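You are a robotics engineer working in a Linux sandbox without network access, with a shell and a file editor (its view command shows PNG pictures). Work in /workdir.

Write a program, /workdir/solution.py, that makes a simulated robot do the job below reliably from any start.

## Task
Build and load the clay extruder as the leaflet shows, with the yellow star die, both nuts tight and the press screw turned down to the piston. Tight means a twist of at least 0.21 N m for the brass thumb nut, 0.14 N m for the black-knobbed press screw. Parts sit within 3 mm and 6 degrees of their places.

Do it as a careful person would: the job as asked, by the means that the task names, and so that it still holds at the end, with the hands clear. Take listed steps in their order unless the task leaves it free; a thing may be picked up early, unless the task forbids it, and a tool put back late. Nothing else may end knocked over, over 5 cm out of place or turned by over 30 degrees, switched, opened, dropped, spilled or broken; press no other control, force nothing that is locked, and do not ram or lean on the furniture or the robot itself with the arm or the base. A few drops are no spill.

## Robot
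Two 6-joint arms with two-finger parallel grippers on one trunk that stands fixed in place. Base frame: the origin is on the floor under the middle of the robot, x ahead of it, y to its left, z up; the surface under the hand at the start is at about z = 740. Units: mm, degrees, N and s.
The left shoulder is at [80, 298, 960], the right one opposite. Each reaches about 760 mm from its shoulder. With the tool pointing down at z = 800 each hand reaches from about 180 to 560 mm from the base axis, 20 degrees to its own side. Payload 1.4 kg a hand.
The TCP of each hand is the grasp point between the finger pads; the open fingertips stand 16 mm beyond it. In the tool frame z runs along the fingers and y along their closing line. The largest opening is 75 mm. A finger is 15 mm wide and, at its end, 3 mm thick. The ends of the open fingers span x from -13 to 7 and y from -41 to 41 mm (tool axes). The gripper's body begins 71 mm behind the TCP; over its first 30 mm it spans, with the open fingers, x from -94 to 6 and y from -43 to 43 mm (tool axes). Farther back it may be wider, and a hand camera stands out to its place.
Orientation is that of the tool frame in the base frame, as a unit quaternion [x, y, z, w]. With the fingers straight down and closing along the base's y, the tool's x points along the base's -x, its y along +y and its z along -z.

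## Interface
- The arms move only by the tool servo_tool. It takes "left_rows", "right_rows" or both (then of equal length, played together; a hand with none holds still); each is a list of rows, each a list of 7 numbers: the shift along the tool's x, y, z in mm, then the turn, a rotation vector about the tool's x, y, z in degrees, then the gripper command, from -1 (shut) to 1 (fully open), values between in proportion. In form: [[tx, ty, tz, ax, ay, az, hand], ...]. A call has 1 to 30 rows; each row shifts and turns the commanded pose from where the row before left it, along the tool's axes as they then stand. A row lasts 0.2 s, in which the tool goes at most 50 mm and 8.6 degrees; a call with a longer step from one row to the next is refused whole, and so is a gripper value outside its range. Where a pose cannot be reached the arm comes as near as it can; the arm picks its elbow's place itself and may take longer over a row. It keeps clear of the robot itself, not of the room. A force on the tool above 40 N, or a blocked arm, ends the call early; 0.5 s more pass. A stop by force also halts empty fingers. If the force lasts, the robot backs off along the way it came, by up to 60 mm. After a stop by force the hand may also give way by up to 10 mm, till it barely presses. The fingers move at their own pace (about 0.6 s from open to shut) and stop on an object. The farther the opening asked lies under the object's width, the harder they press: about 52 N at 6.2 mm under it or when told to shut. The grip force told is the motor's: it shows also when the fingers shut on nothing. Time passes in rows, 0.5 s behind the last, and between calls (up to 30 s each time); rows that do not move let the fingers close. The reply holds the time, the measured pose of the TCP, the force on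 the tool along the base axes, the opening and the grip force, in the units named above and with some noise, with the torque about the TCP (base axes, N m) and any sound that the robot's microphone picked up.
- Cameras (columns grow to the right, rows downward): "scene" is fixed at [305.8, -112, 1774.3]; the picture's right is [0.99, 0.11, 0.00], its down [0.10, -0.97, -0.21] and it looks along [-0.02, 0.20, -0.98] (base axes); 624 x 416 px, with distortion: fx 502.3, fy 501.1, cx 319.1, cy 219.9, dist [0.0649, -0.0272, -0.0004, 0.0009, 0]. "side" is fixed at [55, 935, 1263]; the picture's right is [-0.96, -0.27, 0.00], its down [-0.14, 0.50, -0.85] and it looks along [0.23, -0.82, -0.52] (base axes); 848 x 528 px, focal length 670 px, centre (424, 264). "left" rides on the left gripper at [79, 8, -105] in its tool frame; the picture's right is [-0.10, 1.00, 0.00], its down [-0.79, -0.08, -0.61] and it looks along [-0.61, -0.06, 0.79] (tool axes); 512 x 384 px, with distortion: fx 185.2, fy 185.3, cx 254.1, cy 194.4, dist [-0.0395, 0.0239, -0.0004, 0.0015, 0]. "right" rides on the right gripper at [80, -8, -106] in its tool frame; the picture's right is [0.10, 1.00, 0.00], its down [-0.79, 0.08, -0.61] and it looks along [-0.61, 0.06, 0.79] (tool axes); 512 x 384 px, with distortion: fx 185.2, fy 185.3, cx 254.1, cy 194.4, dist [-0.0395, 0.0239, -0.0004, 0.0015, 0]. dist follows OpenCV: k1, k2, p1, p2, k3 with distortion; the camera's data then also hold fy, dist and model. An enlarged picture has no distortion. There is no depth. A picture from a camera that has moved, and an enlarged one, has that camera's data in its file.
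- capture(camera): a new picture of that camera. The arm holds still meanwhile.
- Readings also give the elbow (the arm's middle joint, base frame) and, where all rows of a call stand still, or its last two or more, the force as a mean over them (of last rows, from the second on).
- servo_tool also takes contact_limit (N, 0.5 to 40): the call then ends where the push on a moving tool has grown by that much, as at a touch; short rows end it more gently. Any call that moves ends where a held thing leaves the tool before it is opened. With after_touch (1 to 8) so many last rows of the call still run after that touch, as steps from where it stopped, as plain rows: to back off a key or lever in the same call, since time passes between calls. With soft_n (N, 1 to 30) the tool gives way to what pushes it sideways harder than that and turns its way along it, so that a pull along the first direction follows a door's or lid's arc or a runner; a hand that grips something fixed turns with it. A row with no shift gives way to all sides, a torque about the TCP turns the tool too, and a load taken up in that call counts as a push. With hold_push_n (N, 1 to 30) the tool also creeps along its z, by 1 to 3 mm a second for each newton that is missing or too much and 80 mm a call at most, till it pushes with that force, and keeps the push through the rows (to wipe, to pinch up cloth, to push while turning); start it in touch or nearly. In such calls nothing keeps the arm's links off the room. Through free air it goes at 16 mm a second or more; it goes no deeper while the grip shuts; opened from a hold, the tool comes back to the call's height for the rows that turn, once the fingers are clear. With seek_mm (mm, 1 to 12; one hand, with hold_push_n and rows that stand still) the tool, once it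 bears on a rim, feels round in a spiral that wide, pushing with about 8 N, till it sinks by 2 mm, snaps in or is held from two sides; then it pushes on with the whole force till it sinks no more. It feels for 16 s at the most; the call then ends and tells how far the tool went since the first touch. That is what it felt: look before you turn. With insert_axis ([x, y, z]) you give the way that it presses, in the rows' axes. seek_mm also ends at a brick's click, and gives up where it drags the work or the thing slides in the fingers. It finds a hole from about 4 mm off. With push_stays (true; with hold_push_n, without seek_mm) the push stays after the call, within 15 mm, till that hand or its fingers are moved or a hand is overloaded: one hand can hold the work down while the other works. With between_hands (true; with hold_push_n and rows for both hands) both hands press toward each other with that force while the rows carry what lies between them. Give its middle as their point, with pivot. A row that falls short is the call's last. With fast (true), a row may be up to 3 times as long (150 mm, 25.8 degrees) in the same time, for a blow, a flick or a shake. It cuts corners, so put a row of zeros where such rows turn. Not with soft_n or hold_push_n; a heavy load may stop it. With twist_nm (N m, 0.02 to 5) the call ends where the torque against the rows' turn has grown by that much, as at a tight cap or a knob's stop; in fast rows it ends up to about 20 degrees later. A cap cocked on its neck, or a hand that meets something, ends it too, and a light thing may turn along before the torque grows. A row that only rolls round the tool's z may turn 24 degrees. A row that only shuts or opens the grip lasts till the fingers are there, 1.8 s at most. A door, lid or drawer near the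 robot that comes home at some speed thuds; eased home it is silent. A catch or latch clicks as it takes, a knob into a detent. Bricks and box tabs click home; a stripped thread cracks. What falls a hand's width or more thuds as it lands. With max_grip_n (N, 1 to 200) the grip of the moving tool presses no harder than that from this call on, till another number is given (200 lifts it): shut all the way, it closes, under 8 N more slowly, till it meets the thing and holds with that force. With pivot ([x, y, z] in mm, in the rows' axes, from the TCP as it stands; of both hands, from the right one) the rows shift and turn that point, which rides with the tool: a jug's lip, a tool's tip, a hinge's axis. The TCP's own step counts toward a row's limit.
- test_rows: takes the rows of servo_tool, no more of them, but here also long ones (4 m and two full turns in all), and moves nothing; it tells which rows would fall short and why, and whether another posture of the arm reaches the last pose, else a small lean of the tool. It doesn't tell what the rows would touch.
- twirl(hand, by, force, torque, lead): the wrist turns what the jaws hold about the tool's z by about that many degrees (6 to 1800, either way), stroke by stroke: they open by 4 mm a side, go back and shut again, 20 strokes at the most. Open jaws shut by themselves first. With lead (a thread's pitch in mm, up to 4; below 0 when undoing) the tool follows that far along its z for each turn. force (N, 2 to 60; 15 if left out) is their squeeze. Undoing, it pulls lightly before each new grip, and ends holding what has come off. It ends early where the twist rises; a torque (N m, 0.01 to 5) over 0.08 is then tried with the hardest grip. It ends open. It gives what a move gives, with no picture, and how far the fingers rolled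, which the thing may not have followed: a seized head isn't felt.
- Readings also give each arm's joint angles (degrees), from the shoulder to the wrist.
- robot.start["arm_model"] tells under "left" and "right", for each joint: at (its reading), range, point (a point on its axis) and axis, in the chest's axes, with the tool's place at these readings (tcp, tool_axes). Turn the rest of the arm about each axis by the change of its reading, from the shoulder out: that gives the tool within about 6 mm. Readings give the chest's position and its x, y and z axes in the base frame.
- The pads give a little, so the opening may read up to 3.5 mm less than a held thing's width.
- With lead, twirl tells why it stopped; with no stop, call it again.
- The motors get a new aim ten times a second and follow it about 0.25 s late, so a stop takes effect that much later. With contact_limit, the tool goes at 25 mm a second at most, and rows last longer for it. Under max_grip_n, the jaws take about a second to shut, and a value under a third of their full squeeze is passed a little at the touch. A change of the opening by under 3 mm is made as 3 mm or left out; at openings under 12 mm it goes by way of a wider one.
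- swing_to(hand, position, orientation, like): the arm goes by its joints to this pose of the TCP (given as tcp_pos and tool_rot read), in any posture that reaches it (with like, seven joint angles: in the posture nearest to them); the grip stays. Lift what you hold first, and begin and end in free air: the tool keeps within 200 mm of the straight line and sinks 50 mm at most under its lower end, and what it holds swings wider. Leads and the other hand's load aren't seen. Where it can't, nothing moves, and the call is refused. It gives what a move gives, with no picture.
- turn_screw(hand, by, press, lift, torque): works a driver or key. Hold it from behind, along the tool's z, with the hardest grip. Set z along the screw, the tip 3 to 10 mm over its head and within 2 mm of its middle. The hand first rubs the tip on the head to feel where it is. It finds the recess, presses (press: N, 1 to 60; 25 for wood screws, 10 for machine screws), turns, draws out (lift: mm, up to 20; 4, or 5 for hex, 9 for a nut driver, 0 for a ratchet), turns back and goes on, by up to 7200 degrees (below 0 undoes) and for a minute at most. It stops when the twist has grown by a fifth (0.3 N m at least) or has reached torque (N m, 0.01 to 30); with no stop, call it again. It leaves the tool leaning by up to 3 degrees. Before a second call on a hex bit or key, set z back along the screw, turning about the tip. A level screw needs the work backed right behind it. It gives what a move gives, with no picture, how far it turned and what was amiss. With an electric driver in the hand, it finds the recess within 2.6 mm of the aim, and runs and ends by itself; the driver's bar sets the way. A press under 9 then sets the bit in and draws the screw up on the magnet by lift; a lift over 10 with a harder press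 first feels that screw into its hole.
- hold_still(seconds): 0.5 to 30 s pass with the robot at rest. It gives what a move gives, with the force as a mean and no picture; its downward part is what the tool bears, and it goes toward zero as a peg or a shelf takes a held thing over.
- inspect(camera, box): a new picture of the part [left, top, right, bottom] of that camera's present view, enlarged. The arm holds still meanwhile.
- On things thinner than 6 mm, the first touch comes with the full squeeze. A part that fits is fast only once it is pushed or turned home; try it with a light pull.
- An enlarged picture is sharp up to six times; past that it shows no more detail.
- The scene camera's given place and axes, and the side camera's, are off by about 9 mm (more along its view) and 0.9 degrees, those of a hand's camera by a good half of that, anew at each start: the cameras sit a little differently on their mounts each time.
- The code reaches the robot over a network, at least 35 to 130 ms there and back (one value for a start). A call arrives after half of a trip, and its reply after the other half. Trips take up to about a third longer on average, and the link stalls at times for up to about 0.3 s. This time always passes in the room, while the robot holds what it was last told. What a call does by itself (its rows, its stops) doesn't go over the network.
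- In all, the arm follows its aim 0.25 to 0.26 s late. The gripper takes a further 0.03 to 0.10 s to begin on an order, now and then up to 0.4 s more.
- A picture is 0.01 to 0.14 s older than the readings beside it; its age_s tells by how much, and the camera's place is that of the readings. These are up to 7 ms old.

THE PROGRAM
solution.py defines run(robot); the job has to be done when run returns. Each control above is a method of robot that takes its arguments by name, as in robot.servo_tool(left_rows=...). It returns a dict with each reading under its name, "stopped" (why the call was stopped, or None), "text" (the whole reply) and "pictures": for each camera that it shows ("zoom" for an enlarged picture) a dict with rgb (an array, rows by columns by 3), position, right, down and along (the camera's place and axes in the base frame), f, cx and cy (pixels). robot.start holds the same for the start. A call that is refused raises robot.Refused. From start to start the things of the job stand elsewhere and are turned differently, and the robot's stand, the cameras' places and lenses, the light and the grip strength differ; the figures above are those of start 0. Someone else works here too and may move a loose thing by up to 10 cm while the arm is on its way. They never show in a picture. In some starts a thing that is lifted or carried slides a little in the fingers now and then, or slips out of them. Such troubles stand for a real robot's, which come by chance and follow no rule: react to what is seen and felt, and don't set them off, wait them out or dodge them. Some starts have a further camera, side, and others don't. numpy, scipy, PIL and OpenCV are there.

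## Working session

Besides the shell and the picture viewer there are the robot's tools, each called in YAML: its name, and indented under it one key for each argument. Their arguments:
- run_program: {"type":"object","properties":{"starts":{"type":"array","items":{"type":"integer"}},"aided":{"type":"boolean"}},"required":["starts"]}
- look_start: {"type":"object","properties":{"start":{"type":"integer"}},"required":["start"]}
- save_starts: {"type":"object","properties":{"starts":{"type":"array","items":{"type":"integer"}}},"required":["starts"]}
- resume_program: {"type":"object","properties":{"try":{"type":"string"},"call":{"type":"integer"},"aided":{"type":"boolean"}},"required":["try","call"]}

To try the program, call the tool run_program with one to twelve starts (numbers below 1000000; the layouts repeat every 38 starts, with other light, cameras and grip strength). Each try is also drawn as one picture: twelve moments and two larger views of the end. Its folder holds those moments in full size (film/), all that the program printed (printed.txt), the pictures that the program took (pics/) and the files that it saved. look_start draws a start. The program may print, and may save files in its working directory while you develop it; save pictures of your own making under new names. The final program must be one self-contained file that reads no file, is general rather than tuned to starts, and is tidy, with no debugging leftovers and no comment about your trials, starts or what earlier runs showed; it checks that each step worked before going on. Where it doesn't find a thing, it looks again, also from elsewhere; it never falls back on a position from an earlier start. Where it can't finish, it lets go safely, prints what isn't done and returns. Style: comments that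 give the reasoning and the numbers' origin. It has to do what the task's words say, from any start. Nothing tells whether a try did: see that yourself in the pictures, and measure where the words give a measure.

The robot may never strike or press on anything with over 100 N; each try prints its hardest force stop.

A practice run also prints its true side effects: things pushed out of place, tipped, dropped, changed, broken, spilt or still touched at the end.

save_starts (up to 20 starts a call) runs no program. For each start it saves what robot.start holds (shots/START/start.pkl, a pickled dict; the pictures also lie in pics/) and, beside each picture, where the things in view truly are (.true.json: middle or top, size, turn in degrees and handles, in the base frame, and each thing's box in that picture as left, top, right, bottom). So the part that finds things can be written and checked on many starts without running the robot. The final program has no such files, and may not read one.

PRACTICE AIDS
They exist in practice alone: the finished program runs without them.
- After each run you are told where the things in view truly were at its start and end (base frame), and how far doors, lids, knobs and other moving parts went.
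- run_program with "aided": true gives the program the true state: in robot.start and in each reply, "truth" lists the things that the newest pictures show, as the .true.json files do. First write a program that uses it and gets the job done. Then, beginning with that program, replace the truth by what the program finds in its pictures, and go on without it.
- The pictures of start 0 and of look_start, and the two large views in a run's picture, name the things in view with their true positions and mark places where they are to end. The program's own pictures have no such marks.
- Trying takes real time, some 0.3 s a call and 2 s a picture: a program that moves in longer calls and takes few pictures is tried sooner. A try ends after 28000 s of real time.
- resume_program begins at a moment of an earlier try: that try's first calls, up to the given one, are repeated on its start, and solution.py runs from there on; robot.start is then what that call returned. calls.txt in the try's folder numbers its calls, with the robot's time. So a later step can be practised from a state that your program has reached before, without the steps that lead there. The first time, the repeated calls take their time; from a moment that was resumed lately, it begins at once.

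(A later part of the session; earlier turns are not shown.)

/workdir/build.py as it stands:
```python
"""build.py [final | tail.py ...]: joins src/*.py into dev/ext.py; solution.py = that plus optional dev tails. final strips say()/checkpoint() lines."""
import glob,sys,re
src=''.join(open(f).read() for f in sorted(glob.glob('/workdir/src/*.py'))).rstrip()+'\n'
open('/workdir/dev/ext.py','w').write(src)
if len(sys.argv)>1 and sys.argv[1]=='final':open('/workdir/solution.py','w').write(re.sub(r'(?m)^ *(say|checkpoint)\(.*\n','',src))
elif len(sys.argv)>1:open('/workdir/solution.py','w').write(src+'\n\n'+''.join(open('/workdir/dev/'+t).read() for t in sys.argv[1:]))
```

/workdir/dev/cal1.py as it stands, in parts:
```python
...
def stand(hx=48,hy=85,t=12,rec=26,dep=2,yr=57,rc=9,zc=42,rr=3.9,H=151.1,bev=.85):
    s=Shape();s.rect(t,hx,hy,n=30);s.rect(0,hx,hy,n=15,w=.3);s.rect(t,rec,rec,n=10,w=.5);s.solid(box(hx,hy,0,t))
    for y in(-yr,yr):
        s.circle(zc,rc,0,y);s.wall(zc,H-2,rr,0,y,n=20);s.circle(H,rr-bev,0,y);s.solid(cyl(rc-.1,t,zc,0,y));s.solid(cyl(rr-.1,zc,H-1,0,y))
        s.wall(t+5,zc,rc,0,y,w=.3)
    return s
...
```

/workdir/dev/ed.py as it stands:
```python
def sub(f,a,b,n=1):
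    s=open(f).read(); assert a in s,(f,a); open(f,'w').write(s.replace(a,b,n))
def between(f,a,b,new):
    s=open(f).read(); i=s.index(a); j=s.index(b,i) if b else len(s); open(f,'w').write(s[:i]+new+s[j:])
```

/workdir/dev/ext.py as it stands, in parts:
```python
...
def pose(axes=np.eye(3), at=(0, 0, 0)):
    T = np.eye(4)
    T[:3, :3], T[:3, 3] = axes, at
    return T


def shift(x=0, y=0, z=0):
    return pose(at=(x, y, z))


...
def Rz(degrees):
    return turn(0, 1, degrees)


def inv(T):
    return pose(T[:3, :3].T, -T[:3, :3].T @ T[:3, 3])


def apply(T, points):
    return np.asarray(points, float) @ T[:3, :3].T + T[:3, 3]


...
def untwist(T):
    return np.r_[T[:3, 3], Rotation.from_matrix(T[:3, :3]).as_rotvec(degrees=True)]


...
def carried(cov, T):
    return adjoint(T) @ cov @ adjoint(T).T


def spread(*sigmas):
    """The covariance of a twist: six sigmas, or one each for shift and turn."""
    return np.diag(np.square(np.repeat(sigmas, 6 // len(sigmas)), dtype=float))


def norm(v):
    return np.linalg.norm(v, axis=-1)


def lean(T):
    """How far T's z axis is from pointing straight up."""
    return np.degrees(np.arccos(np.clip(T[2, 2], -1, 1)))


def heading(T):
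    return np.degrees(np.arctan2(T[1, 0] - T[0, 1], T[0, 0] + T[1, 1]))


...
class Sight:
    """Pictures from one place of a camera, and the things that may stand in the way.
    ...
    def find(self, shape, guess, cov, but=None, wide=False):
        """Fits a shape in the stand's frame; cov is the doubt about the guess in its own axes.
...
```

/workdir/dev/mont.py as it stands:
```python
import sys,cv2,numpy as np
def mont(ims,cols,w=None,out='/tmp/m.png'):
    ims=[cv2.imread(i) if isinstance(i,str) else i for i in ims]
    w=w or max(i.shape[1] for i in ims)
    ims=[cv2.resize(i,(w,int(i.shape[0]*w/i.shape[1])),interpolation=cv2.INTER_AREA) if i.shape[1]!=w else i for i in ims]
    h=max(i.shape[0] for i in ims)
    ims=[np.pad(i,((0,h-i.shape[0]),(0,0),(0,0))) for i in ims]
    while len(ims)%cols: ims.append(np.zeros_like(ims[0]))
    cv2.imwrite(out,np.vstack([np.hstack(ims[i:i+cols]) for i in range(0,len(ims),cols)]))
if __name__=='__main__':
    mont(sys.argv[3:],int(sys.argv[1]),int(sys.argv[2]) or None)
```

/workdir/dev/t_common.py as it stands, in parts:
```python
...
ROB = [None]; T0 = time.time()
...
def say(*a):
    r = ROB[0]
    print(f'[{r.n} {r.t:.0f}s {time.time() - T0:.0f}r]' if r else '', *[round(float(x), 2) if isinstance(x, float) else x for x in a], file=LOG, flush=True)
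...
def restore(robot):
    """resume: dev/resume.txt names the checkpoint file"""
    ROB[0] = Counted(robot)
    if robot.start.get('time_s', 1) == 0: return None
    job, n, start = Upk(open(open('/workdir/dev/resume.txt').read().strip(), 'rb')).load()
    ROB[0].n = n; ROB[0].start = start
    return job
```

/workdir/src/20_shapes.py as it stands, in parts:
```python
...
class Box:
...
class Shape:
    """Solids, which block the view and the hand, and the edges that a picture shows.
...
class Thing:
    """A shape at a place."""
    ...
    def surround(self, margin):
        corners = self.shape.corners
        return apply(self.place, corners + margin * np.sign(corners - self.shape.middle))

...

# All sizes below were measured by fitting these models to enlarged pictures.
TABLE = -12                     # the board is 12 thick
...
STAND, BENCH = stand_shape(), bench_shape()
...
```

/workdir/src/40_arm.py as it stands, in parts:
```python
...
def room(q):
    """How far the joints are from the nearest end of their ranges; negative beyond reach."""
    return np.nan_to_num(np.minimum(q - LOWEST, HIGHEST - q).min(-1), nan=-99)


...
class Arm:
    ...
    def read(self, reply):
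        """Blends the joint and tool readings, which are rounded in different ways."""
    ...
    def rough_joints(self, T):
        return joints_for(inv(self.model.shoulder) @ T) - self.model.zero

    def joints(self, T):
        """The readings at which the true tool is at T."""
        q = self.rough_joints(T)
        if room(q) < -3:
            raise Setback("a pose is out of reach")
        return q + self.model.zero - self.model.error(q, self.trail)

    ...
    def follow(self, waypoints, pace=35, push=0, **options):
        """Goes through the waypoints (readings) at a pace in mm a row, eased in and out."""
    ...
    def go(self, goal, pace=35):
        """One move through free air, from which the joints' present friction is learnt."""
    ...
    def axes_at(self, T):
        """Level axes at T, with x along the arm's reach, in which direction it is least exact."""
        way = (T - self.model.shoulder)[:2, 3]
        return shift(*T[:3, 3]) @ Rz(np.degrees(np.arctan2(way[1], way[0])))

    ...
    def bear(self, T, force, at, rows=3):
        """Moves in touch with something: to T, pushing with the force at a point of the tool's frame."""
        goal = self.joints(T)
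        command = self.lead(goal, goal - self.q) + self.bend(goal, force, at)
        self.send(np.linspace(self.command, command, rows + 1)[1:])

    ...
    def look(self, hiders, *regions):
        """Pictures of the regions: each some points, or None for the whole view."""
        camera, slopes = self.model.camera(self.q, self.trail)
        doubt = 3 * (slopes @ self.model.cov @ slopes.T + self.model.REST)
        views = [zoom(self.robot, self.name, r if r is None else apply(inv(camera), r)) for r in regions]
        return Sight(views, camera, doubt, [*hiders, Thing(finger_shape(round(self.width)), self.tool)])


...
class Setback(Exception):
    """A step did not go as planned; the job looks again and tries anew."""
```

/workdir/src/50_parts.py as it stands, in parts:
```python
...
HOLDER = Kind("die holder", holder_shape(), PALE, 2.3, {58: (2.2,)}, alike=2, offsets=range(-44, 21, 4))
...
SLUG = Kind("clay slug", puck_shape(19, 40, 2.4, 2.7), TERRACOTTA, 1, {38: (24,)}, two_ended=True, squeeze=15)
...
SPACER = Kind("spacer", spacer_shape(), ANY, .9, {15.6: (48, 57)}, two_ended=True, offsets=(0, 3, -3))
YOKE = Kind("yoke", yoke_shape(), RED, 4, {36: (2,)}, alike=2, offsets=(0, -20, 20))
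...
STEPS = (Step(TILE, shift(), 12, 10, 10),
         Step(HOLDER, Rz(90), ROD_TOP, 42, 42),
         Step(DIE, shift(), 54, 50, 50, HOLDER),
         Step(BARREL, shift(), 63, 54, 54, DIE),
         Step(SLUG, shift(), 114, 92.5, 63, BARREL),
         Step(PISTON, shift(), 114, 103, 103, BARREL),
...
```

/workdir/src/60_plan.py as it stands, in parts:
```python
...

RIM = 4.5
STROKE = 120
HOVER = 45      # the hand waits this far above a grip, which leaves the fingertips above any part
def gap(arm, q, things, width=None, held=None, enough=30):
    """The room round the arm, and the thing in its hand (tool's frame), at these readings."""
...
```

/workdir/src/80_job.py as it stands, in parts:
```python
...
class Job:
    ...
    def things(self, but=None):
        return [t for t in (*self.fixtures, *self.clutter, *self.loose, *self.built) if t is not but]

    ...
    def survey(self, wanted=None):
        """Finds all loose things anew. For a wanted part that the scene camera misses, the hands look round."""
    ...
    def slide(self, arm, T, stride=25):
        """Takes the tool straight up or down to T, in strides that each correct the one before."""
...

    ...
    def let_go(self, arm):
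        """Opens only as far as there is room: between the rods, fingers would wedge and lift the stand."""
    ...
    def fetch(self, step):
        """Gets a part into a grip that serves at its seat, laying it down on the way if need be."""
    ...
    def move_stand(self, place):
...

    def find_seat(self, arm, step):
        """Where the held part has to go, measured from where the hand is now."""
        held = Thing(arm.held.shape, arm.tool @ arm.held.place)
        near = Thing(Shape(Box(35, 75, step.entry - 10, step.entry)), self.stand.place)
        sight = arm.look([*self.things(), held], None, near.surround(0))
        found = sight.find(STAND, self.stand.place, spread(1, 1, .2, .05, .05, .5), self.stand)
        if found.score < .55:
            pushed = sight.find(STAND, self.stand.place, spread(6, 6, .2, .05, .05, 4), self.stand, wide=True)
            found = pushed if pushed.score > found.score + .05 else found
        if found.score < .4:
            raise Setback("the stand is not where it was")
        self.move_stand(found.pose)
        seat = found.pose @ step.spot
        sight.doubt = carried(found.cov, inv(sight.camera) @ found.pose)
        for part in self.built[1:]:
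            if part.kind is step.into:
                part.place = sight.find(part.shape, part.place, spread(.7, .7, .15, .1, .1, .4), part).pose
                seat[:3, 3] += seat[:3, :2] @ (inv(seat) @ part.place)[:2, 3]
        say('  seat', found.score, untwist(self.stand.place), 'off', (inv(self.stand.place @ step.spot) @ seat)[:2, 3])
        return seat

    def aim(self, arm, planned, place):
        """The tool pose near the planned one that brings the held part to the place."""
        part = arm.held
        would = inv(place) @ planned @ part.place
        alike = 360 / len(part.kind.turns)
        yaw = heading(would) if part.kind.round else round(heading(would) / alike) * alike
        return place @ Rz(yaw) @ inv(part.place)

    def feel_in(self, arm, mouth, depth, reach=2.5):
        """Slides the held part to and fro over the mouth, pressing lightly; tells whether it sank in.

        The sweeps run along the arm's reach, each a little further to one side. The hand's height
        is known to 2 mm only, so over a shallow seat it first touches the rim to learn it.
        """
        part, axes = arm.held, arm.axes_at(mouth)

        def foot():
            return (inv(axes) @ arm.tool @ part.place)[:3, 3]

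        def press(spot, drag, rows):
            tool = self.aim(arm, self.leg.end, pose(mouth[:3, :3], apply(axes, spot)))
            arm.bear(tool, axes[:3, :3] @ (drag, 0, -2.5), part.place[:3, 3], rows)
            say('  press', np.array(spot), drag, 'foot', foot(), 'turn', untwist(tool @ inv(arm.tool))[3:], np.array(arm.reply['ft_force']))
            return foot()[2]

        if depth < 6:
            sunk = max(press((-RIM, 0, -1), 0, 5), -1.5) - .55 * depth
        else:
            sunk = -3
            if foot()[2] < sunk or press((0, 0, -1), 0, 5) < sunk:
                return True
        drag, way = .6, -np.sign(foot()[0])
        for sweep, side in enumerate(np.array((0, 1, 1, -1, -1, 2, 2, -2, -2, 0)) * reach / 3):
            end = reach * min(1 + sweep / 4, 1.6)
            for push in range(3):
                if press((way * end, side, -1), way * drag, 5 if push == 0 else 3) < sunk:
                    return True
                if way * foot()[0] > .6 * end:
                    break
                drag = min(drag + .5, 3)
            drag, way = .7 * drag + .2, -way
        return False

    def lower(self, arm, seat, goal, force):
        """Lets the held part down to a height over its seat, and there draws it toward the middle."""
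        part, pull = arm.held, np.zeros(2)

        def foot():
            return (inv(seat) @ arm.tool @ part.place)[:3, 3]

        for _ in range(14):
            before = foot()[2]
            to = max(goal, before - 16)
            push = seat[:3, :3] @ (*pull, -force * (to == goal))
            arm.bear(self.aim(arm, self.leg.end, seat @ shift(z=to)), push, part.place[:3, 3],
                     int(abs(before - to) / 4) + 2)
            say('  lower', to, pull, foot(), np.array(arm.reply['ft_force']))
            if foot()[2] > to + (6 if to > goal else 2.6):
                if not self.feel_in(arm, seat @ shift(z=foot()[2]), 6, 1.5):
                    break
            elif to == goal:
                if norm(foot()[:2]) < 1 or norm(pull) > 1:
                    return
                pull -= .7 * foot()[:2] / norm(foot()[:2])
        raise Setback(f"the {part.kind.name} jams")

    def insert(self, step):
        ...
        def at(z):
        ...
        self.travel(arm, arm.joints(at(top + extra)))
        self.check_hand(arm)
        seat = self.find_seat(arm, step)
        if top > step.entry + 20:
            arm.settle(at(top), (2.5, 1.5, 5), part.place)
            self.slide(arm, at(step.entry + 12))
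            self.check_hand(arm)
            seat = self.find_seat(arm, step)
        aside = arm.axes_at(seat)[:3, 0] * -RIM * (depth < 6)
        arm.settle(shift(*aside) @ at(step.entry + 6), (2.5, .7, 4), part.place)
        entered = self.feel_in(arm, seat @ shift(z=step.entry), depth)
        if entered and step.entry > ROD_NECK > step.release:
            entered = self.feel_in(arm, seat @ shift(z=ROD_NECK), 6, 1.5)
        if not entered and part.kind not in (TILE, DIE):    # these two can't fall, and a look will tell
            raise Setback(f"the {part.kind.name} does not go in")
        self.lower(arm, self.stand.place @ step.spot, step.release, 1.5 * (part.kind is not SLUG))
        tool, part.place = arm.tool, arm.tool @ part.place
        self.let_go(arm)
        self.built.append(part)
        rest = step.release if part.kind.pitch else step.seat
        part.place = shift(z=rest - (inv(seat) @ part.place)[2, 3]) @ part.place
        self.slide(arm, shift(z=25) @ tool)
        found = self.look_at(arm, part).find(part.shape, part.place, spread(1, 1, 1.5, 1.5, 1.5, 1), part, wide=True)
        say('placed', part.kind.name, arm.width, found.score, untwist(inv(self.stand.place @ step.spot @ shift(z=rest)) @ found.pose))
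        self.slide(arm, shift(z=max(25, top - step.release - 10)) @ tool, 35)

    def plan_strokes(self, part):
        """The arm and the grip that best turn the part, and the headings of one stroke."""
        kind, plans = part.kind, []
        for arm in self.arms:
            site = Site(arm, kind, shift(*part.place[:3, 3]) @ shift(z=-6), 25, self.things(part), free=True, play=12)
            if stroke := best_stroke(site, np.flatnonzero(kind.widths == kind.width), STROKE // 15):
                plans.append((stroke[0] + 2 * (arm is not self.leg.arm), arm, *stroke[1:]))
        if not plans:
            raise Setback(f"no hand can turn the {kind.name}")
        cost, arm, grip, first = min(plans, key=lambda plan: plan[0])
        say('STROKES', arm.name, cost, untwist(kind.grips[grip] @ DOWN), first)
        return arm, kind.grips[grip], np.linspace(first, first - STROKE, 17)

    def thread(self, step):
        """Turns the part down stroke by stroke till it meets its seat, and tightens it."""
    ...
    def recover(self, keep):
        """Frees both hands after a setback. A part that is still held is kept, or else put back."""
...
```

```bash
cd /workdir; python3 - <<'E'
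exec(open('/workdir/dev/ed.py').read())
sub('src/20_shapes.py','''# All sizes below''','''class Group:
    """Things that are fitted as one, in the frame of the first."""

    def __init__(self, *things):
        self.members = [(thing.shape, inv(things[0].place) @ thing.place) for thing in things]
        self.middle, self.reach = things[0].shape.middle, things[0].shape.reach

    def edges(self, eye):
        rows = [(shape.edges(apply(inv(at), eye)), at) for shape, at in self.members]
        return np.vstack([np.c_[apply(at, e[:, :3]), e[:, 3:6] @ at[:3, :3].T, e[:, 6]] for e, at in rows])

    def hides(self, points, eye):
        return np.any([shape.hides(apply(inv(at), points), apply(inv(at), eye)) for shape, at in self.members], 0)


# All sizes below''')
f='src/80_job.py'
between(f,'    def find_seat(self, arm, step):','    def aim(','''    def find_stand(self, arm, region):
        """Measures the stand from where the hand is now, and returns the pictures with one of the region.

        From some sides little of the stand shows, so the parts that fit its rods closely are
        first fitted along with it.
        """
        held = [Thing(arm.held.shape, arm.tool @ arm.held.place)] if arm.held else []
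        sight = arm.look([*self.things(), *held], None, region)
        rigid = [self.stand, *(part for part in self.built[1:] if part.kind in (HOLDER, SPACER, YOKE))]
        rough = Sight(sight.views, sight.camera, sight.doubt, [h for h in sight.hiders if h not in rigid])
        found = rough.find(Group(*rigid), self.stand.place, spread(1, 1, .2, .05, .05, .5))
        if found.score < .55:
            pushed = rough.find(Group(*rigid), self.stand.place, spread(6, 6, .2, .05, .05, 4), wide=True)
            found = pushed if pushed.score > found.score + .08 else found
        say('  stand', found.score, found.count, untwist(found.pose))
        if found.score < .4:
            raise Setback("the stand is not where it was")
        sight.doubt = carried(found.cov, inv(sight.camera) @ found.pose)
        self.move_stand(found.pose)
        if len(rigid) > 1:
            self.move_stand(sight.find(STAND, found.pose, spread(.5, .5, .1, .02, .02, .3), self.stand).pose)
        return sight

    def find_seat(self, arm, step):
        """Where the held part has to go."""
        near = Thing(Shape(Box(35, 75, step.entry - 20, step.entry)), self.stand.place)
        sight = self.find_stand(arm, near.surround(0))
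        seat = self.stand.place @ step.spot
        for part in self.built[1:]:
            if part.kind is step.into:
                found = sight.find(part.shape, part.place, spread(.7, .7, .15, .1, .1, .4), part)
                seat[:3, 3] += seat[:3, :2] @ (inv(seat) @ found.pose)[:2, 3]
        say('  seat', untwist(self.stand.place), 'off', (inv(self.stand.place @ step.spot) @ seat)[:2, 3])
        return seat

''')
between(f,'    def feel_in(self','    def lower(','''    def feel_in(self, arm, mouth, depth, reach=2.5):
        """Slides the held part to and fro over the mouth, pressing lightly; tells whether it sank in.

        The sweeps run along the arm's reach, each a little further to one side. The hand's height
        is known to 2 mm only, so over a shallow seat it first touches the rim to learn it.
        """
        part, axes = arm.held, arm.axes_at(mouth)

        def foot():
            return (inv(axes) @ arm.tool @ part.place)[:3, 3]

        def press(spot, force, rows):
            tool = self.aim(arm, self.leg.end, pose(mouth[:3, :3], apply(axes, spot)))
            arm.bear(tool, axes[:3, :3] @ force, part.place[:3, 3], rows)
            say('  press', np.array(spot), np.array(force), 'foot', foot(), 'turn', untwist(tool @ inv(arm.tool))[3:], np.array(arm.reply['ft_force']))
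            if norm(foot()[:2]) > 8.5:
                raise Setback(f"the {part.kind.name} slid off its seat")
            return foot()[2]

        if depth < SHALLOW:
            sunk = max(press((-RIM, 0, -5), (0, 0, 0), 5), -1.5) - .55 * depth
        else:
            sunk = -3.2
            if foot()[2] < sunk or press((0, 0, -6.5), (0, 0, 0), 5) < sunk:
                return True
        drag, way = .6, -np.sign(foot()[0])
        for sweep, side in enumerate(np.array((0, 1, 1, -1, -1, 2, 2, -2, -2, 0)) * reach / 3):
            end = reach * min(1 + sweep / 4, 1.6)
            for push in range(3):
                if press((way * end, side, -1), (way * drag, 0, -2.5), 5 if push == 0 else 3) < sunk:
                    return True
                if way * foot()[0] > .6 * end:
                    break
                drag = min(drag + .5, 3)
            drag, way = .7 * drag + .2, -way
        return False

''')
sub(f,"aside = arm.axes_at(seat)[:3, 0] * -RIM * (depth < 6)","aside = arm.axes_at(seat)[:3, 0] * -RIM * (depth < SHALLOW)")
between(f,"        tool, part.place = arm.tool, arm.tool @ part.place\n        self.let_go(arm)","    def plan_strokes(",'''        HOOK(self, arm, step)
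        tool, left = arm.tool, arm.tool @ part.place
        self.let_go(arm)
        self.loose.append(part)
        part.place, part.perched = left, True
        self.slide(arm, shift(z=25) @ tool)
        self.confirm(arm, part, step)
        self.slide(arm, shift(z=max(25, top - step.release - 10)) @ tool, 35)

    def confirm(self, arm, part, step):
        """Counts the part as built in, if a picture shows it at its seat."""
        seat = step.spot @ shift(z=step.release if part.kind.pitch else step.seat)
        left = inv(self.stand.place @ seat) @ part.place
        part.place = self.stand.place @ seat @ shift(*left[:2, 3]) @ Rz(heading(left))
        sight = self.find_stand(arm, part.surround(12))
        found = sight.find(part.shape, part.place, spread(1.5, 1.5, 1.5, 2, 2, 1 + part.kind.spin), part, wide=True)
        off = inv(self.stand.place @ seat) @ found.pose
        say('placed', part.kind.name, arm.width, found.score, found.count, untwist(off))
        part.place = found.pose
        if found.count > 20:        # the barrel may hide the slug
            if found.score < .25:
                self.loose.remove(part)
                raise Setback(f"the {part.kind.name} did not stay at its seat")
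            slack = 2.5 if part.kind.pitch or part.kind is SLUG else 1
            if norm(off[:2, 3]) > 2.8 * slack or abs(off[2, 3]) > 2 * slack or lean(off) > 2.5 * slack:
                raise Setback(f"the {part.kind.name} does not sit right")
        self.loose.remove(part)
        self.built.append(part)
        part.place = self.stand.place @ seat @ Rz(heading(off) if part.kind.round else 0)

''')
sub('src/60_plan.py',"RIM = 4.5\n","RIM, SHALLOW = 4.5, 4.5\n")
E
cat > dev/t_exp7.py <<'E'
def HOOK(job, arm, step):
    if not step.kind.pitch: return
    part = arm.held; seat = job.stand.place @ step.spot
    foot = lambda: (inv(seat) @ arm.tool @ part.place)[:3, 3]
    z0 = foot()[2]
    for dz, f in ((-2, -2), (-3, -4), (2, 0), (5, 0), (8, 0), (-2, -1.5)):
        arm.bear(job.aim(arm, job.leg.end, seat @ shift(z=z0 + dz)), (0, 0, f), part.place[:3, 3], 4)
        say('PULL', dz, f, foot(), np.array(arm.reply['ft_force']))
def run(robot):
    job = restore(robot); robot = ROB[0]
    job.clutter = []; job.leg = None
    for p in job.loose + job.built[1:]: p.perched = p.doubted = False
    for p, st in zip(job.built[1:], STEPS): p.place = job.stand.place @ st.spot @ shift(z=st.seat)
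    try:
        job.loose = []; job.fixtures = job.fixtures[:2]; job.survey()
        job.fetch(STEPS[9]); job.insert(STEPS[9])
        job.fetch(STEPS[11]); job.insert(STEPS[11])
        job.thread(STEPS[11])
    except Exception: say(traceback.format_exc())
E
cat dev/resume.txt; python3 build.py t_common.py t_run.py t_exp7.py
```

```text
/workdir/runs/019_start2/ck_398.pkl
```

resume_program:
  try: "019_start2"
  call: 398

```text
start 2: the program ran to its end; ended at 568 s after 54 calls; force stops 0; side effects: none; picture: runs/026_start2/film.png
truly, at the start (base frame, mm): white catch tile middle [326.0, 220.0, 758.0], turned -178.0 degrees; silver die holder middle [318.0, 410.0, 758.0], turned 109.0 degrees; yellow star die middle [338.0, 45.0, 758.0], turned -90.0 degrees; aluminium barrel middle [443.0, 285.0, 782.0], turned -90.0 degrees; terracotta clay slug middle [572.0, 452.0, 772.0], turned 71.0 degrees; black piston middle [418.0, 406.0, 764.0], turned -176.0 degrees; steel spacer tube middle [538.0, 280.0, 789.0], turned -90.0 degrees; steel spacer tube middle [538.0, 350.0, 789.0], turned -90.0 degrees; red yoke middle [409.0, -56.0, 759.0], turned -77.0 degrees; brass thumb nut middle [309.0, -259.0, 759.0], turned -141.0 degrees; brass thumb nut middle [303.0, -125.0, 759.0], turned 165.0 degrees; black-knobbed press screw middle [493.0, -118.0, 767.0], turned 98.0 degrees; green strip die middle [338.0, -35.0, 758.0], turned -90.0 degrees; blue coil die middle [338.0, 125.0, 758.0], turned -90.0 degrees; extruder parts board middle [438.0, 120.0, 761.0], turned -90.0 degrees; red extruder stand middle [483.0, 120.0, 827.0], turned -90.0 degrees
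truly, at the end (base frame, mm): white catch tile middle [484.0, 121.0, 767.0], turned 180.0 degrees; silver die holder middle [482.0, 121.0, 800.0], turned -90.0 degrees; aluminium barrel middle [481.0, 122.0, 836.0], turned -165.0 degrees; black piston middle [481.0, 123.0, 867.0], turned 135.0 degrees; steel spacer tube middle [483.0, 177.0, 843.0], turned -105.0 degrees; steel spacer tube middle [483.0, 63.0, 843.0], turned -120.0 degrees; red yoke middle [483.0, 120.0, 888.0], turned -90.0 degrees; brass thumb nut middle [309.0, -259.0, 759.0], turned -140.0 degrees; brass thumb nut middle [481.0, 184.0, 904.0], turned -156.0 degrees; black-knobbed press screw middle [488.0, -118.0, 767.0], turned 144.0 degrees; red extruder stand middle [483.0, 120.0, 827.0], turned -90.0 degrees; extruder parts board middle [438.0, 120.0, 761.0], turned -90.0 degrees; blue coil die middle [338.0, 125.0, 758.0], turned -90.0 degrees; extruder leaflet middle [747.0, 76.0, 873.0], turned -85.0 degrees; green strip die middle [338.0, -35.0, 758.0], turned -90.0 degrees
```

```bash
cd /workdir; cut -c1-190 runs/026*/log.txt | grep -v settled | head -120
```

```text
[410 514s 12r] SURVEY [('thumb nut', array([-174., -380.,   -0.]), 1), ('thumb nut', array([-180., -245.,   -0.]), 0), ('press screw', array([   6., -204.,    4.]), 74)] 4
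[410 514s 12r] ROUTE thumb nut left 0.09 29 [-1.31  0.   21.39  0.   -7.5   0.  ] True
[412 524s 20r]   measure thumb nut 0.58 91.2 [ 1.84 -2.03 -0.04] 0.35
[419 533s 28r]   gripped 29 28.8 [-0.78 -0.19  0.31 -0.05 -0.13  0.14]
[423 541s 40r]   hand 28.8 0.6 0.62 [-2.57 -0.32 -0.    0.07  0.18 -0.01] foot [-2.5  -0.34 -0.  ]
[425 541s 41r]   stand 0.59 865.2 [2.11 2.65 0.17 0.03 0.34 0.3 ]
[425 541s 41r]   seat [2.09 2.66 0.15 0.01 0.26 0.25] off [0. 0.]
[430 545s 46r]   hand 28.8 0.63 0.65 [-2.58 -0.31 -0.    0.03  0.21 -0.  ] foot [ 0.    0.02 -0.  ]
[432 545s 47r]   stand 0.58 832.3 [ 1.62  2.26  0.98 -0.03  0.36  0.21]
[432 545s 47r]   seat [ 1.74  2.21  0.96 -0.02  0.3   0.04] off [0. 0.]
[439 553s 58r]   press [ 0.   0.  -6.5] [0 0 0] foot [-0.67 -0.13 -4.48] turn [ 0.38 -0.08 -0.23] [ 5.5 -1.1  1.8]
[440 554s 61r]   lower 146.5 [0. 0.] [  0.1    0.97 146.  ] [-3.1  0.4 -0.4]
[441 556s 67r] PULL -2 -2 [  0.37   1.03 146.3 ] [ 2.6 -1.2  3.6]
[442 557s 72r] PULL -3 -4 [  0.14   0.7  145.91] [-3.5  1.4  4.7]
[443 558s 75r] PULL 2 0 [  0.77   0.5  146.37] [ 0.8  0.9 -1.1]
[444 560s 77r] PULL 5 0 [ -0.63   2.04 147.45] [ 2.9 -0.5 -0.7]
[445 561s 79r] PULL 8 0 [  2.23   0.25 158.57] [ 0.5  0.6 -0.8]
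[446 563s 81r] PULL -2 -1.5 [  0.31   0.94 146.24] [ 4.  -0.8  4.2]
[452 568s 90r]   stand 0.58 579.4 [1.33 2.61 0.37 0.02 0.4  0.31]
[452 568s 90r] placed thumb nut 41.6 0.19 181.2 [ -2.8    5.83  -2.38  -2.46   0.19 -15.01]
[452 568s 90r] Traceback (most recent call last):
  File "solution.py", line 2085, in run
    job.fetch(STEPS[9]); job.insert(STEPS[9])
                         ~~~~~~~~~~^^^^^^^^^^
  File "solution.py", line 1796, in insert
    self.confirm(arm, part, step)
    ~~~~~~~~~~~~^^^^^^^^^^^^^^^^^
  File "solution.py", line 1812, in confirm
    raise Setback(f"the {part.kind.name} did not stay at its seat")
<run_path>.Setback: the thumb nut did not stay at its seat
```

```bash
cd /workdir/runs/026_start2; ls fits | grep jpg | tail -5; python3 ../../dev/mont.py 2 700 fits/0452_*nut.jpg $(ls film/* | tail -3); tail -8 calls.txt | cut -c1-260
```

```text
0432_11_other.jpg
0432_12_stand.jpg
0452_13_other.jpg
0452_14_stand.jpg
0452_15_nut.jpg
445 561.4 s servo_tool
446 562.8 s servo_tool
447 563.7 s servo_tool
448 564.7 s servo_tool
449 566.2 s servo_tool
450 567.6 s servo_tool
451 567.7 s inspect
452 567.7 s inspect
```

View /tmp/m.png

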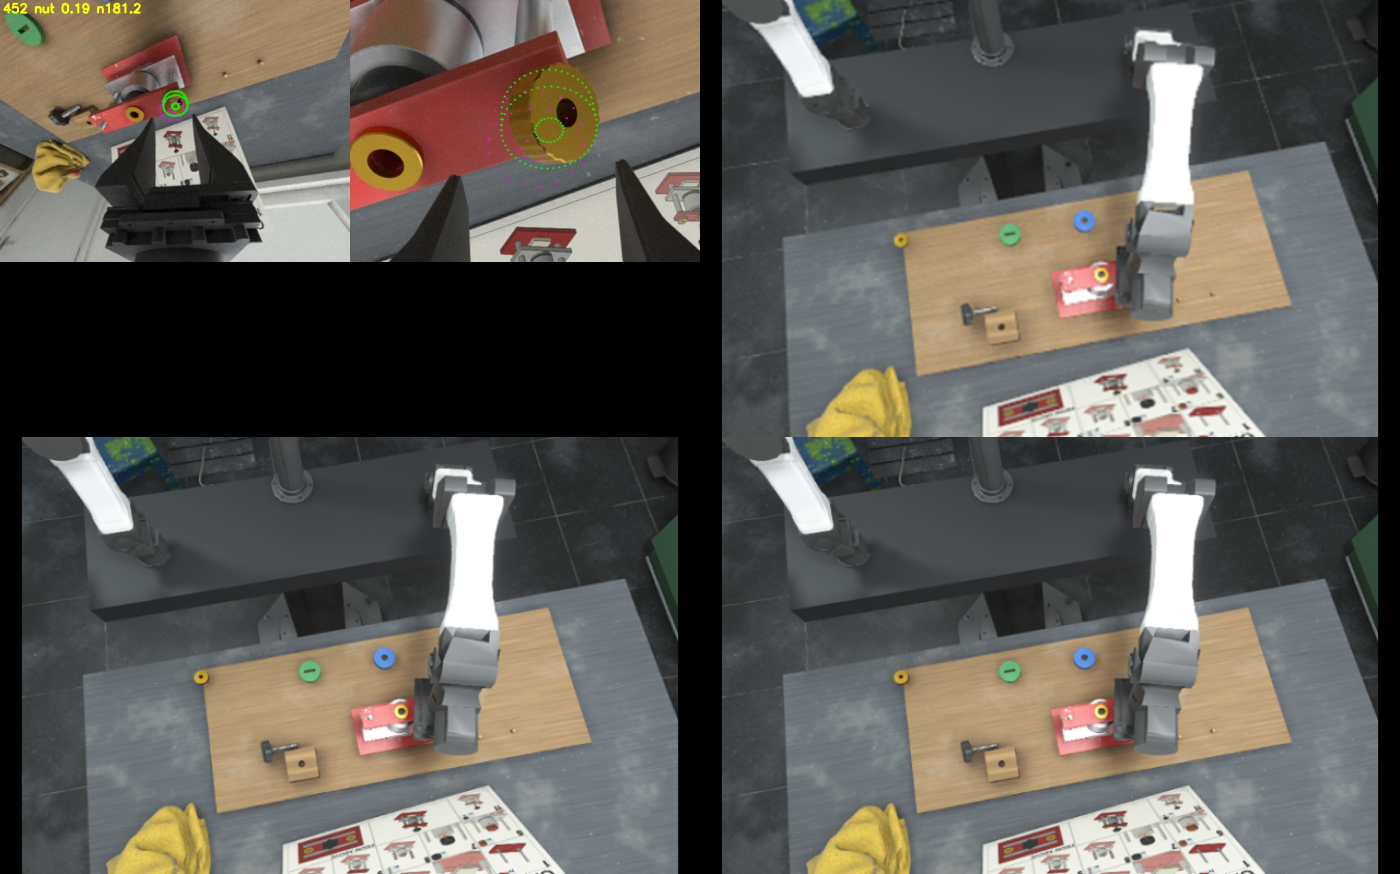

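```bash
cd /workdir; cat > dev/t_exp7.py <<'E'
def HOOK(job, arm, step):
    if not step.kind.pitch: return
    part = arm.held; seat = job.stand.place @ step.spot
    foot = lambda: (inv(seat) @ arm.tool @ part.place)[:3, 3]
    def pull(seq):
        z0 = foot()[2]
        for dz, f in seq:
            arm.bear(job.aim(arm, job.leg.end, seat @ shift(z=z0 + dz)), (0, 0, f), part.place[:3, 3], 4)
            say('PULL', dz, f, foot(), np.array(arm.reply['ft_force']))
    pull(((-3, -2), (-6, -3)))
    for by in (20, 40, 60):
        c = seat @ shift(z=foot()[2]); T0 = job.aim(arm, job.leg.end, c)
        tools = [c @ Rz(-a) @ inv(c) @ T0 for a in np.arange(5, by + 1, 5)]
        tools = [T for T in tools if room(arm.rough_joints(T)) > 3 and gap(arm, arm.rough_joints(T), job.things()) > 3]
        if not tools: break
        arm.follow([arm.joints(T) for T in tools], pace=10, push=2)
        job.leg = job.leg._replace(end=tools[-1])
        say('TURNED', 5 * len(tools), foot(), np.array(arm.reply['ft_force']), np.array(arm.reply['ft_torque']))
        pull(((4, 0), (8, 0), (-2, -1.5)))
def run(robot):
    job = restore(robot); robot = ROB[0]
    job.clutter = []; job.leg = None
    for p in job.loose + job.built[1:]: p.perched = p.doubted = False
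    for p, st in zip(job.built[1:], STEPS): p.place = job.stand.place @ st.spot @ shift(z=st.seat)
    job.loose = []; job.fixtures = job.fixtures[:2]; job.survey()
    for k in (9, 11):
        try:
            job.fetch(STEPS[k]); job.insert(STEPS[k])
            if k == 11: job.thread(STEPS[11])
        except Exception: say(traceback.format_exc()); job.recover(False)
E
python3 build.py t_common.py t_run.py t_exp7.py
```

```text
(no output)
```

resume_program:
  try: "019_start2"
  call: 398

```text
start 2: the program ran to its end; ended at 934 s after 222 calls; force stops 0; side effects: none; picture: runs/027_start2/film.png
truly, at the start (base frame, mm): white catch tile middle [326.0, 220.0, 758.0], turned -178.0 degrees; silver die holder middle [318.0, 410.0, 758.0], turned 109.0 degrees; yellow star die middle [338.0, 45.0, 758.0], turned -90.0 degrees; aluminium barrel middle [443.0, 285.0, 782.0], turned -90.0 degrees; terracotta clay slug middle [572.0, 452.0, 772.0], turned 71.0 degrees; black piston middle [418.0, 406.0, 764.0], turned -176.0 degrees; steel spacer tube middle [538.0, 280.0, 789.0], turned -90.0 degrees; steel spacer tube middle [538.0, 350.0, 789.0], turned -90.0 degrees; red yoke middle [409.0, -56.0, 759.0], turned -77.0 degrees; brass thumb nut middle [309.0, -259.0, 759.0], turned -141.0 degrees; brass thumb nut middle [303.0, -125.0, 759.0], turned 165.0 degrees; black-knobbed press screw middle [493.0, -118.0, 767.0], turned 98.0 degrees; green strip die middle [338.0, -35.0, 758.0], turned -90.0 degrees; blue coil die middle [338.0, 125.0, 758.0], turned -90.0 degrees; extruder parts board middle [438.0, 120.0, 761.0], turned -90.0 degrees; red extruder stand middle [483.0, 120.0, 827.0], turned -90.0 degrees
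truly, at the end (base frame, mm): white catch tile middle [484.0, 121.0, 767.0], turned 180.0 degrees; silver die holder middle [482.0, 121.0, 800.0], turned -90.0 degrees; aluminium barrel middle [481.0, 123.0, 836.0], turned -165.0 degrees; black piston middle [481.0, 123.0, 867.0], turned 135.0 degrees; steel spacer tube middle [484.0, 178.0, 843.0], turned -105.0 degrees; steel spacer tube middle [483.0, 63.0, 843.0], turned -120.0 degrees; red yoke middle [483.0, 120.0, 888.0], turned -91.0 degrees; brass thumb nut middle [309.0, -259.0, 759.0], turned -141.0 degrees; brass thumb nut middle [483.0, 178.0, 905.0], turned 95.0 degrees; black-knobbed press screw middle [483.0, 120.0, 915.0], turned -171.0 degrees; red extruder stand middle [483.0, 121.0, 827.0], turned -90.0 degrees; extruder parts board middle [438.0, 120.0, 761.0], turned -90.0 degrees; blue coil die middle [338.0, 125.0, 758.0], turned -90.0 degrees; extruder leaflet middle [747.0, 76.0, 873.0], turned -85.0 degrees; green strip die middle [338.0, -35.0, 758.0], turned -90.0 degrees
```

```bash
cd /workdir; cut -c1-190 runs/027*/log.txt | grep -v settled | sed -n 9,140p
```

```text
[444 558s 57r]   stand 0.58 845.0 [ 1.45  1.65  0.77 -0.01  0.35  0.14]
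[444 558s 57r]   seat [ 1.7   1.55  0.73  0.03  0.32 -0.11] off [0. 0.]
[446 562s 62r]   press [ 0.   0.  -6.5] [0 0 0] foot [ 0.3   0.3  -7.25] turn [ 0.07 -0.11 -0.1 ] [ 3.6 -1.9  2.5]
[447 563s 66r]   lower 146.5 [0. 0.] [  0.16  -0.62 144.22] [ 1.3 -1.7 -2. ]
[448 564s 71r] PULL -3 -2 [  0.38   0.1  143.64] [ 3.5 -1.4  5.7]
[449 565s 77r] PULL -6 -3 [  0.47   0.17 143.53] [ 2.4 -1.3  5.1]
[450 567s 84r] TURNED 20 [ -0.11  -0.94 143.5 ] [-1.2 -0.9  1.3] [ 0.19 -0.25  0.05]
[451 569s 88r] PULL 4 0 [ -0.12   0.24 143.95] [-0.5 -0.3 -6. ]
[452 570s 93r] PULL 8 0 [ -0.12   0.21 144.18] [-0.5 -0.9 -9. ]
[453 572s 98r] PULL -2 -1.5 [  0.24  -0.46 143.67] [ 5.9 -2.2  3.8]
[454 574s 108r] TURNED 40 [ -1.22  -1.12 143.65] [ 1.1 -1.2  2.8] [ 0.09 -0.47  0.05]
[455 576s 114r] PULL 4 0 [ -1.64  -1.44 143.8 ] [-3.3  0.4 -5.4]
[456 577s 119r] PULL 8 0 [ -2.03  -1.33 144.32] [-0.1 -1.7 -8.1]
[457 578s 124r] PULL -2 -1.5 [ -1.23  -2.23 143.73] [ 3.  -2.5  1.7]
[458 582s 136r] TURNED 55 [ -4.19  -1.05 143.18] [ 1.5 -0.6  1.2] [-0.24 -0.35  0.04]
[459 583s 141r] PULL 4 0 [ -3.92  -1.28 143.44] [-4.6  1.1 -5.9]
[460 584s 146r] PULL 8 0 [ -4.83  -0.8  144.02] [ -5.6   1.2 -11.3]
[461 586s 151r] PULL -2 -1.5 [ -2.85  -1.52 143.04] [ 1.1 -1.5  5.8]
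[466 589s 158r]   stand 0.54 392.7 [-0.92  1.16  0.05  0.06  0.23  0.01]
[466 589s 158r] placed thumb nut 42.0 0.64 182.4 [  -0.19    0.46   -0.5     0.64    0.41 -129.53]
[467 591s 159r] ROUTE press screw right 2.79 44 [ -7.07   0.    72.56   0.   -45.     0.  ] True
[471 604s 167r]   measure press screw 0.65 156.0 [-1.53 -0.07  0.71] 74.04
[475 611s 176r]   gripped 44 42.4 [-0.38  0.3   1.23 -0.36  0.02 -0.18]
[478 619s 188r]   hand 42.0 0.52 0.5 [ 0.65  0.48 -0.25  4.9   0.63  4.75] foot [ 1.33 -0.57 -0.81]
[480 619s 189r]   stand 0.71 468.8 [ 0.34  0.73  1.42 -0.03  0.2   0.1 ]
[480 619s 189r]   seat [-0.26  0.13  1.44 -0.05  0.21 -0.21] off [0.63 0.62]
[484 623s 193r]   hand 42.0 0.5 0.51 [ 0.7   0.38 -0.34  3.63  0.61  3.39] foot [ 0.01  0.05 -0.06]
[486 623s 194r]   stand 0.67 539.8 [ 0.34 -0.73  2.11 -0.15  0.45 -0.19]
[486 623s 194r]   seat [-0.34 -1.22  2.06 -0.14  0.44 -0.43] off [0.78 0.6 ]
[489 628s 199r]   press [-4.5  0.  -5. ] [0 0 0] foot [-2.34  1.44 -0.39] turn [-0.27  0.63 -0.24] [3.3 2.2 2. ]
[490 629s 205r]   press [ 2.5  0.  -1. ] [ 0.6  0.  -2.5] foot [-1.84  0.32 -6.26] turn [ 0.45 -0.95 -0.05] [-2.6 -3.7 -0.6]
[491 630s 209r]   lower 141 [0. 0.] [ -0.67  -0.62 137.49] [3.7 4.4 1.3]
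[492 632s 214r] PULL -3 -2 [ -0.27   0.27 136.82] [0.9 1.2 0.9]
[493 633s 219r] PULL -6 -3 [ -0.29   2.11 136.95] [-0.8  0.2  6.9]
[494 635s 226r] TURNED 20 [ -0.66   1.6  137.  ] [-3.2 -3.7  0.6] [ 0.11 -0.04  0.08]
[495 637s 231r] PULL 4 0 [ -1.4    1.53 136.85] [-4.5 -5.7 -2.6]
[496 638s 236r] PULL 8 0 [ -1.69  -0.17 137.35] [ 0.3  0.5 -4.2]
[497 639s 240r] PULL -2 -1.5 [ -1.22  -0.02 136.76] [-1.4 -0.7 -0.8]
[498 641s 247r] TURNED 15 [ -1.46   0.49 136.64] [-2.8 -4.5 -0.6] [ 0.16 -0.06  0.05]
[499 643s 252r] PULL 4 0 [ -1.05  -0.23 136.59] [-4.9 -7.4 -5.1]
[500 644s 257r] PULL 8 0 [ -1.36   0.08 136.85] [-3.4 -4.3 -3.8]
[501 645s 261r] PULL -2 -1.5 [ -1.21   0.25 137.17] [2.4 3.8 1.9]
[507 650s 270r]   stand 0.68 543.0 [-0.48 -1.04  1.37 -0.04  0.41  0.13]
[507 650s 270r] placed press screw 55.2 0.68 300.4 [-2.21 -1.12 -2.4   0.14 -0.42  4.2 ]
[508 651s 271r] STROKES left 2.89 [ -3.83   0.    73.92   0.   -22.5    0.  ] 30
[511 662s 278r] STROKE seen 0.53 [ -0.91   0.34 138.58  -0.03   0.05   0.86]
[515 666s 281r] STROKE seen 0.56 [ -0.08   1.01 137.59  -0.    -0.17   0.8 ]
[517 674s 307r]     end [1.09 2.08 0.75] -119.51 42.8 [-3.6  1.7 -0.1] [-0.05 -0.11  0.09]
[520 679s 312r] STROKE seen 0.55 [  0.12   1.13 136.5    0.02  -0.14   2.08]
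[522 688s 339r]     end [ 1.41  1.26 -0.26] -119.68 43.2 [ 1.  -0.5  0.3] [-0.03 -0.01  0.03]
[525 694s 344r] STROKE seen 0.53 [  0.44   1.72 136.16  -0.06  -0.17   2.73]
[527 702s 365r]     end [ 0.85  0.08 -1.8 ] -119.94 43.2 [-4.   1.4  0. ] [-0.06 -0.11  0.06]
[530 707s 370r] STROKE seen 0.54 [  0.39   1.48 135.49  -0.05  -0.15   3.  ]
[532 715s 400r]     end [ 0.57  0.73 -0.78] -119.87 42.8 [-4.6 -0.3  0. ] [-0.04 -0.08  0.02]
[535 721s 405r] STROKE seen 0.54 [  0.22   1.7  134.51  -0.07  -0.19   3.12]
[537 730s 434r]     end [1.3  0.64 0.18] -119.8 43.2 [-0.4  0.1  0. ] [ 0.   -0.03  0.06]
[540 735s 438r] STROKE seen 0.54 [  0.55   1.98 134.15  -0.06  -0.2    3.41]
[542 743s 465r]     end [ 0.99  0.09 -0.27] -119.26 43.2 [-1.7 -0.7 -1.1] [ 0.   -0.09  0.04]
[545 749s 471r] STROKE seen 0.54 [  0.52   2.68 133.39  -0.02  -0.18   3.94]
[547 757s 502r]     end [ 0.64 -0.97  0.03] -119.83 42.8 [-3.8  0.9  0.9] [-0.03 -0.11  0.06]
[550 763s 508r] STROKE seen 0.54 [  0.58   2.08 133.17  -0.04  -0.18   3.86]
[552 771s 534r]     end [ 0.75 -0.41  0.55] -119.59 43.2 [-3.3  0.1  1.1] [ 0.02 -0.03  0.05]
[555 777s 540r] STROKE seen 0.53 [  0.42   2.35 132.83   0.02  -0.21   4.59]
[557 785s 564r]     end [ 0.37 -1.4  -0.17] -119.6 43.2 [-6.1  1.4  1.2] [-0.02 -0.14  0.03]
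[560 791s 569r] STROKE seen 0.52 [  0.29   2.75 132.27   0.01  -0.19   5.56]
[562 800s 601r]     end [ 0.71 -0.96  0.98] -119.67 42.8 [-4.8  0.8  0. ] [-0.05 -0.09  0.03]
[565 806s 606r] STROKE seen 0.53 [  0.3    2.37 131.33  -0.02  -0.2    5.28]
[567 814s 632r]     end [ 0.96 -0.86  1.55] -119.6 42.8 [-3.2  1.2  0.4] [-0.01 -0.06  0.03]
[570 820s 637r] STROKE seen 0.53 [  0.44   2.39 130.84  -0.05  -0.23   5.46]
[572 829s 663r]     end [ 0.5  -1.31  1.02] -119.5 43.2 [-3.7 -0.1  0.5] [-0.02 -0.09  0.03]
[575 835s 669r] STROKE seen 0.54 [  0.6    2.75 130.15  -0.06  -0.23   5.99]
[577 844s 698r]     end [ 0.31 -2.81  1.71] -119.69 42.8 [-3.9  0.5  0.3] [-0.01 -0.07  0.05]
[580 850s 703r] STROKE seen 0.54 [  0.64   3.   129.61  -0.05  -0.22   6.17]
[582 858s 728r]     end [-0.08 -3.69  1.71] -120.01 42.8 [-5.3  1.4 -0.2] [ 0.09 -0.1   0.01]
[585 864s 733r] STROKE seen 0.54 [  0.41   2.49 128.89  -0.01  -0.19   7.01]
[587 874s 764r]     end [ 0.98 -2.53  2.93] -119.5 43.2 [-0.7 -0.4  1.5] [ 0.05 -0.04  0.05]
[590 879s 769r] STROKE seen 0.52 [  0.21   2.31 128.39   0.02  -0.24   8.14]
[592 887s 794r]     end [ 0.35 -3.37  2.19] -119.88 42.8 [-3.3  0.2 -0.5] [-0.04 -0.05  0.06]
[595 893s 798r] STROKE seen 0.52 [  0.37   1.43 127.46  -0.04  -0.14   7.64]
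[597 901s 825r]     end [ 0.79 -2.49  3.  ] -119.5 42.4 [-5.7  1.   0.1] [ 0.06 -0.05  0.03]
[600 907s 831r] STROKE seen 0.53 [  0.5    2.09 126.95  -0.04  -0.14   9.45]
[602 915s 856r]    stop the left arm was stopped: stopped in row 14 (left hand): the torque grew by the amount asked; the commanded pose is now the measured one
[602 915s 856r]     end [ 1.44 -3.29  3.36] -81.61 43.2 [ 1.7 -0.8  0.8] [ 0.05  0.02 -0.11]
[605 919s 861r] STROKE seen 0.51 [  0.74   0.42 126.87  -0.05  -0.29 -10.67]
[605 919s 861r] CHECKPOINT threaded
[609 925s 870r]    tight 0.16 -0.67 42.4 [ 2.8 -2.5  0.6] [0.24 0.05 0.18]
[610 925s 873r]    tight 0.25 -1.72 42.4 [ 2.7 -3.  -0.2] [0.18 0.04 0.19]
[611 926s 875r]    tight 0.25 -3.25 42.4 [ 2.8 -1.8  0.4] [0.18 0.06 0.21]
[612 927s 877r]    tight 0.32 -4.37 42.4 [ 2.9 -3.1  1. ] [0.25 0.08 0.26]
[613 928s 880r]    tight 0.3 -6.02 42.4 [ 2.4 -1.9  0.3] [0.22 0.08 0.25]
[614 928s 882r]    tight 0.28 -7.55 42.4 [ 2.6 -2.6  0. ] [0.19 0.   0.27]
[615 929s 884r]    tight 0.32 -8.86 42.4 [ 2.  -1.8 -0.2] [0.12 0.   0.27]
[616 930s 887r]    tight 0.33 -10.32 42.4 [ 0.8 -1.5 -1.8] [0.19 0.02 0.3 ]
[617 931s 890r]    tight 0.54 -10.53 42.4 [ 0.6 -2.5 -0.5] [0.3  0.02 0.45]
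```

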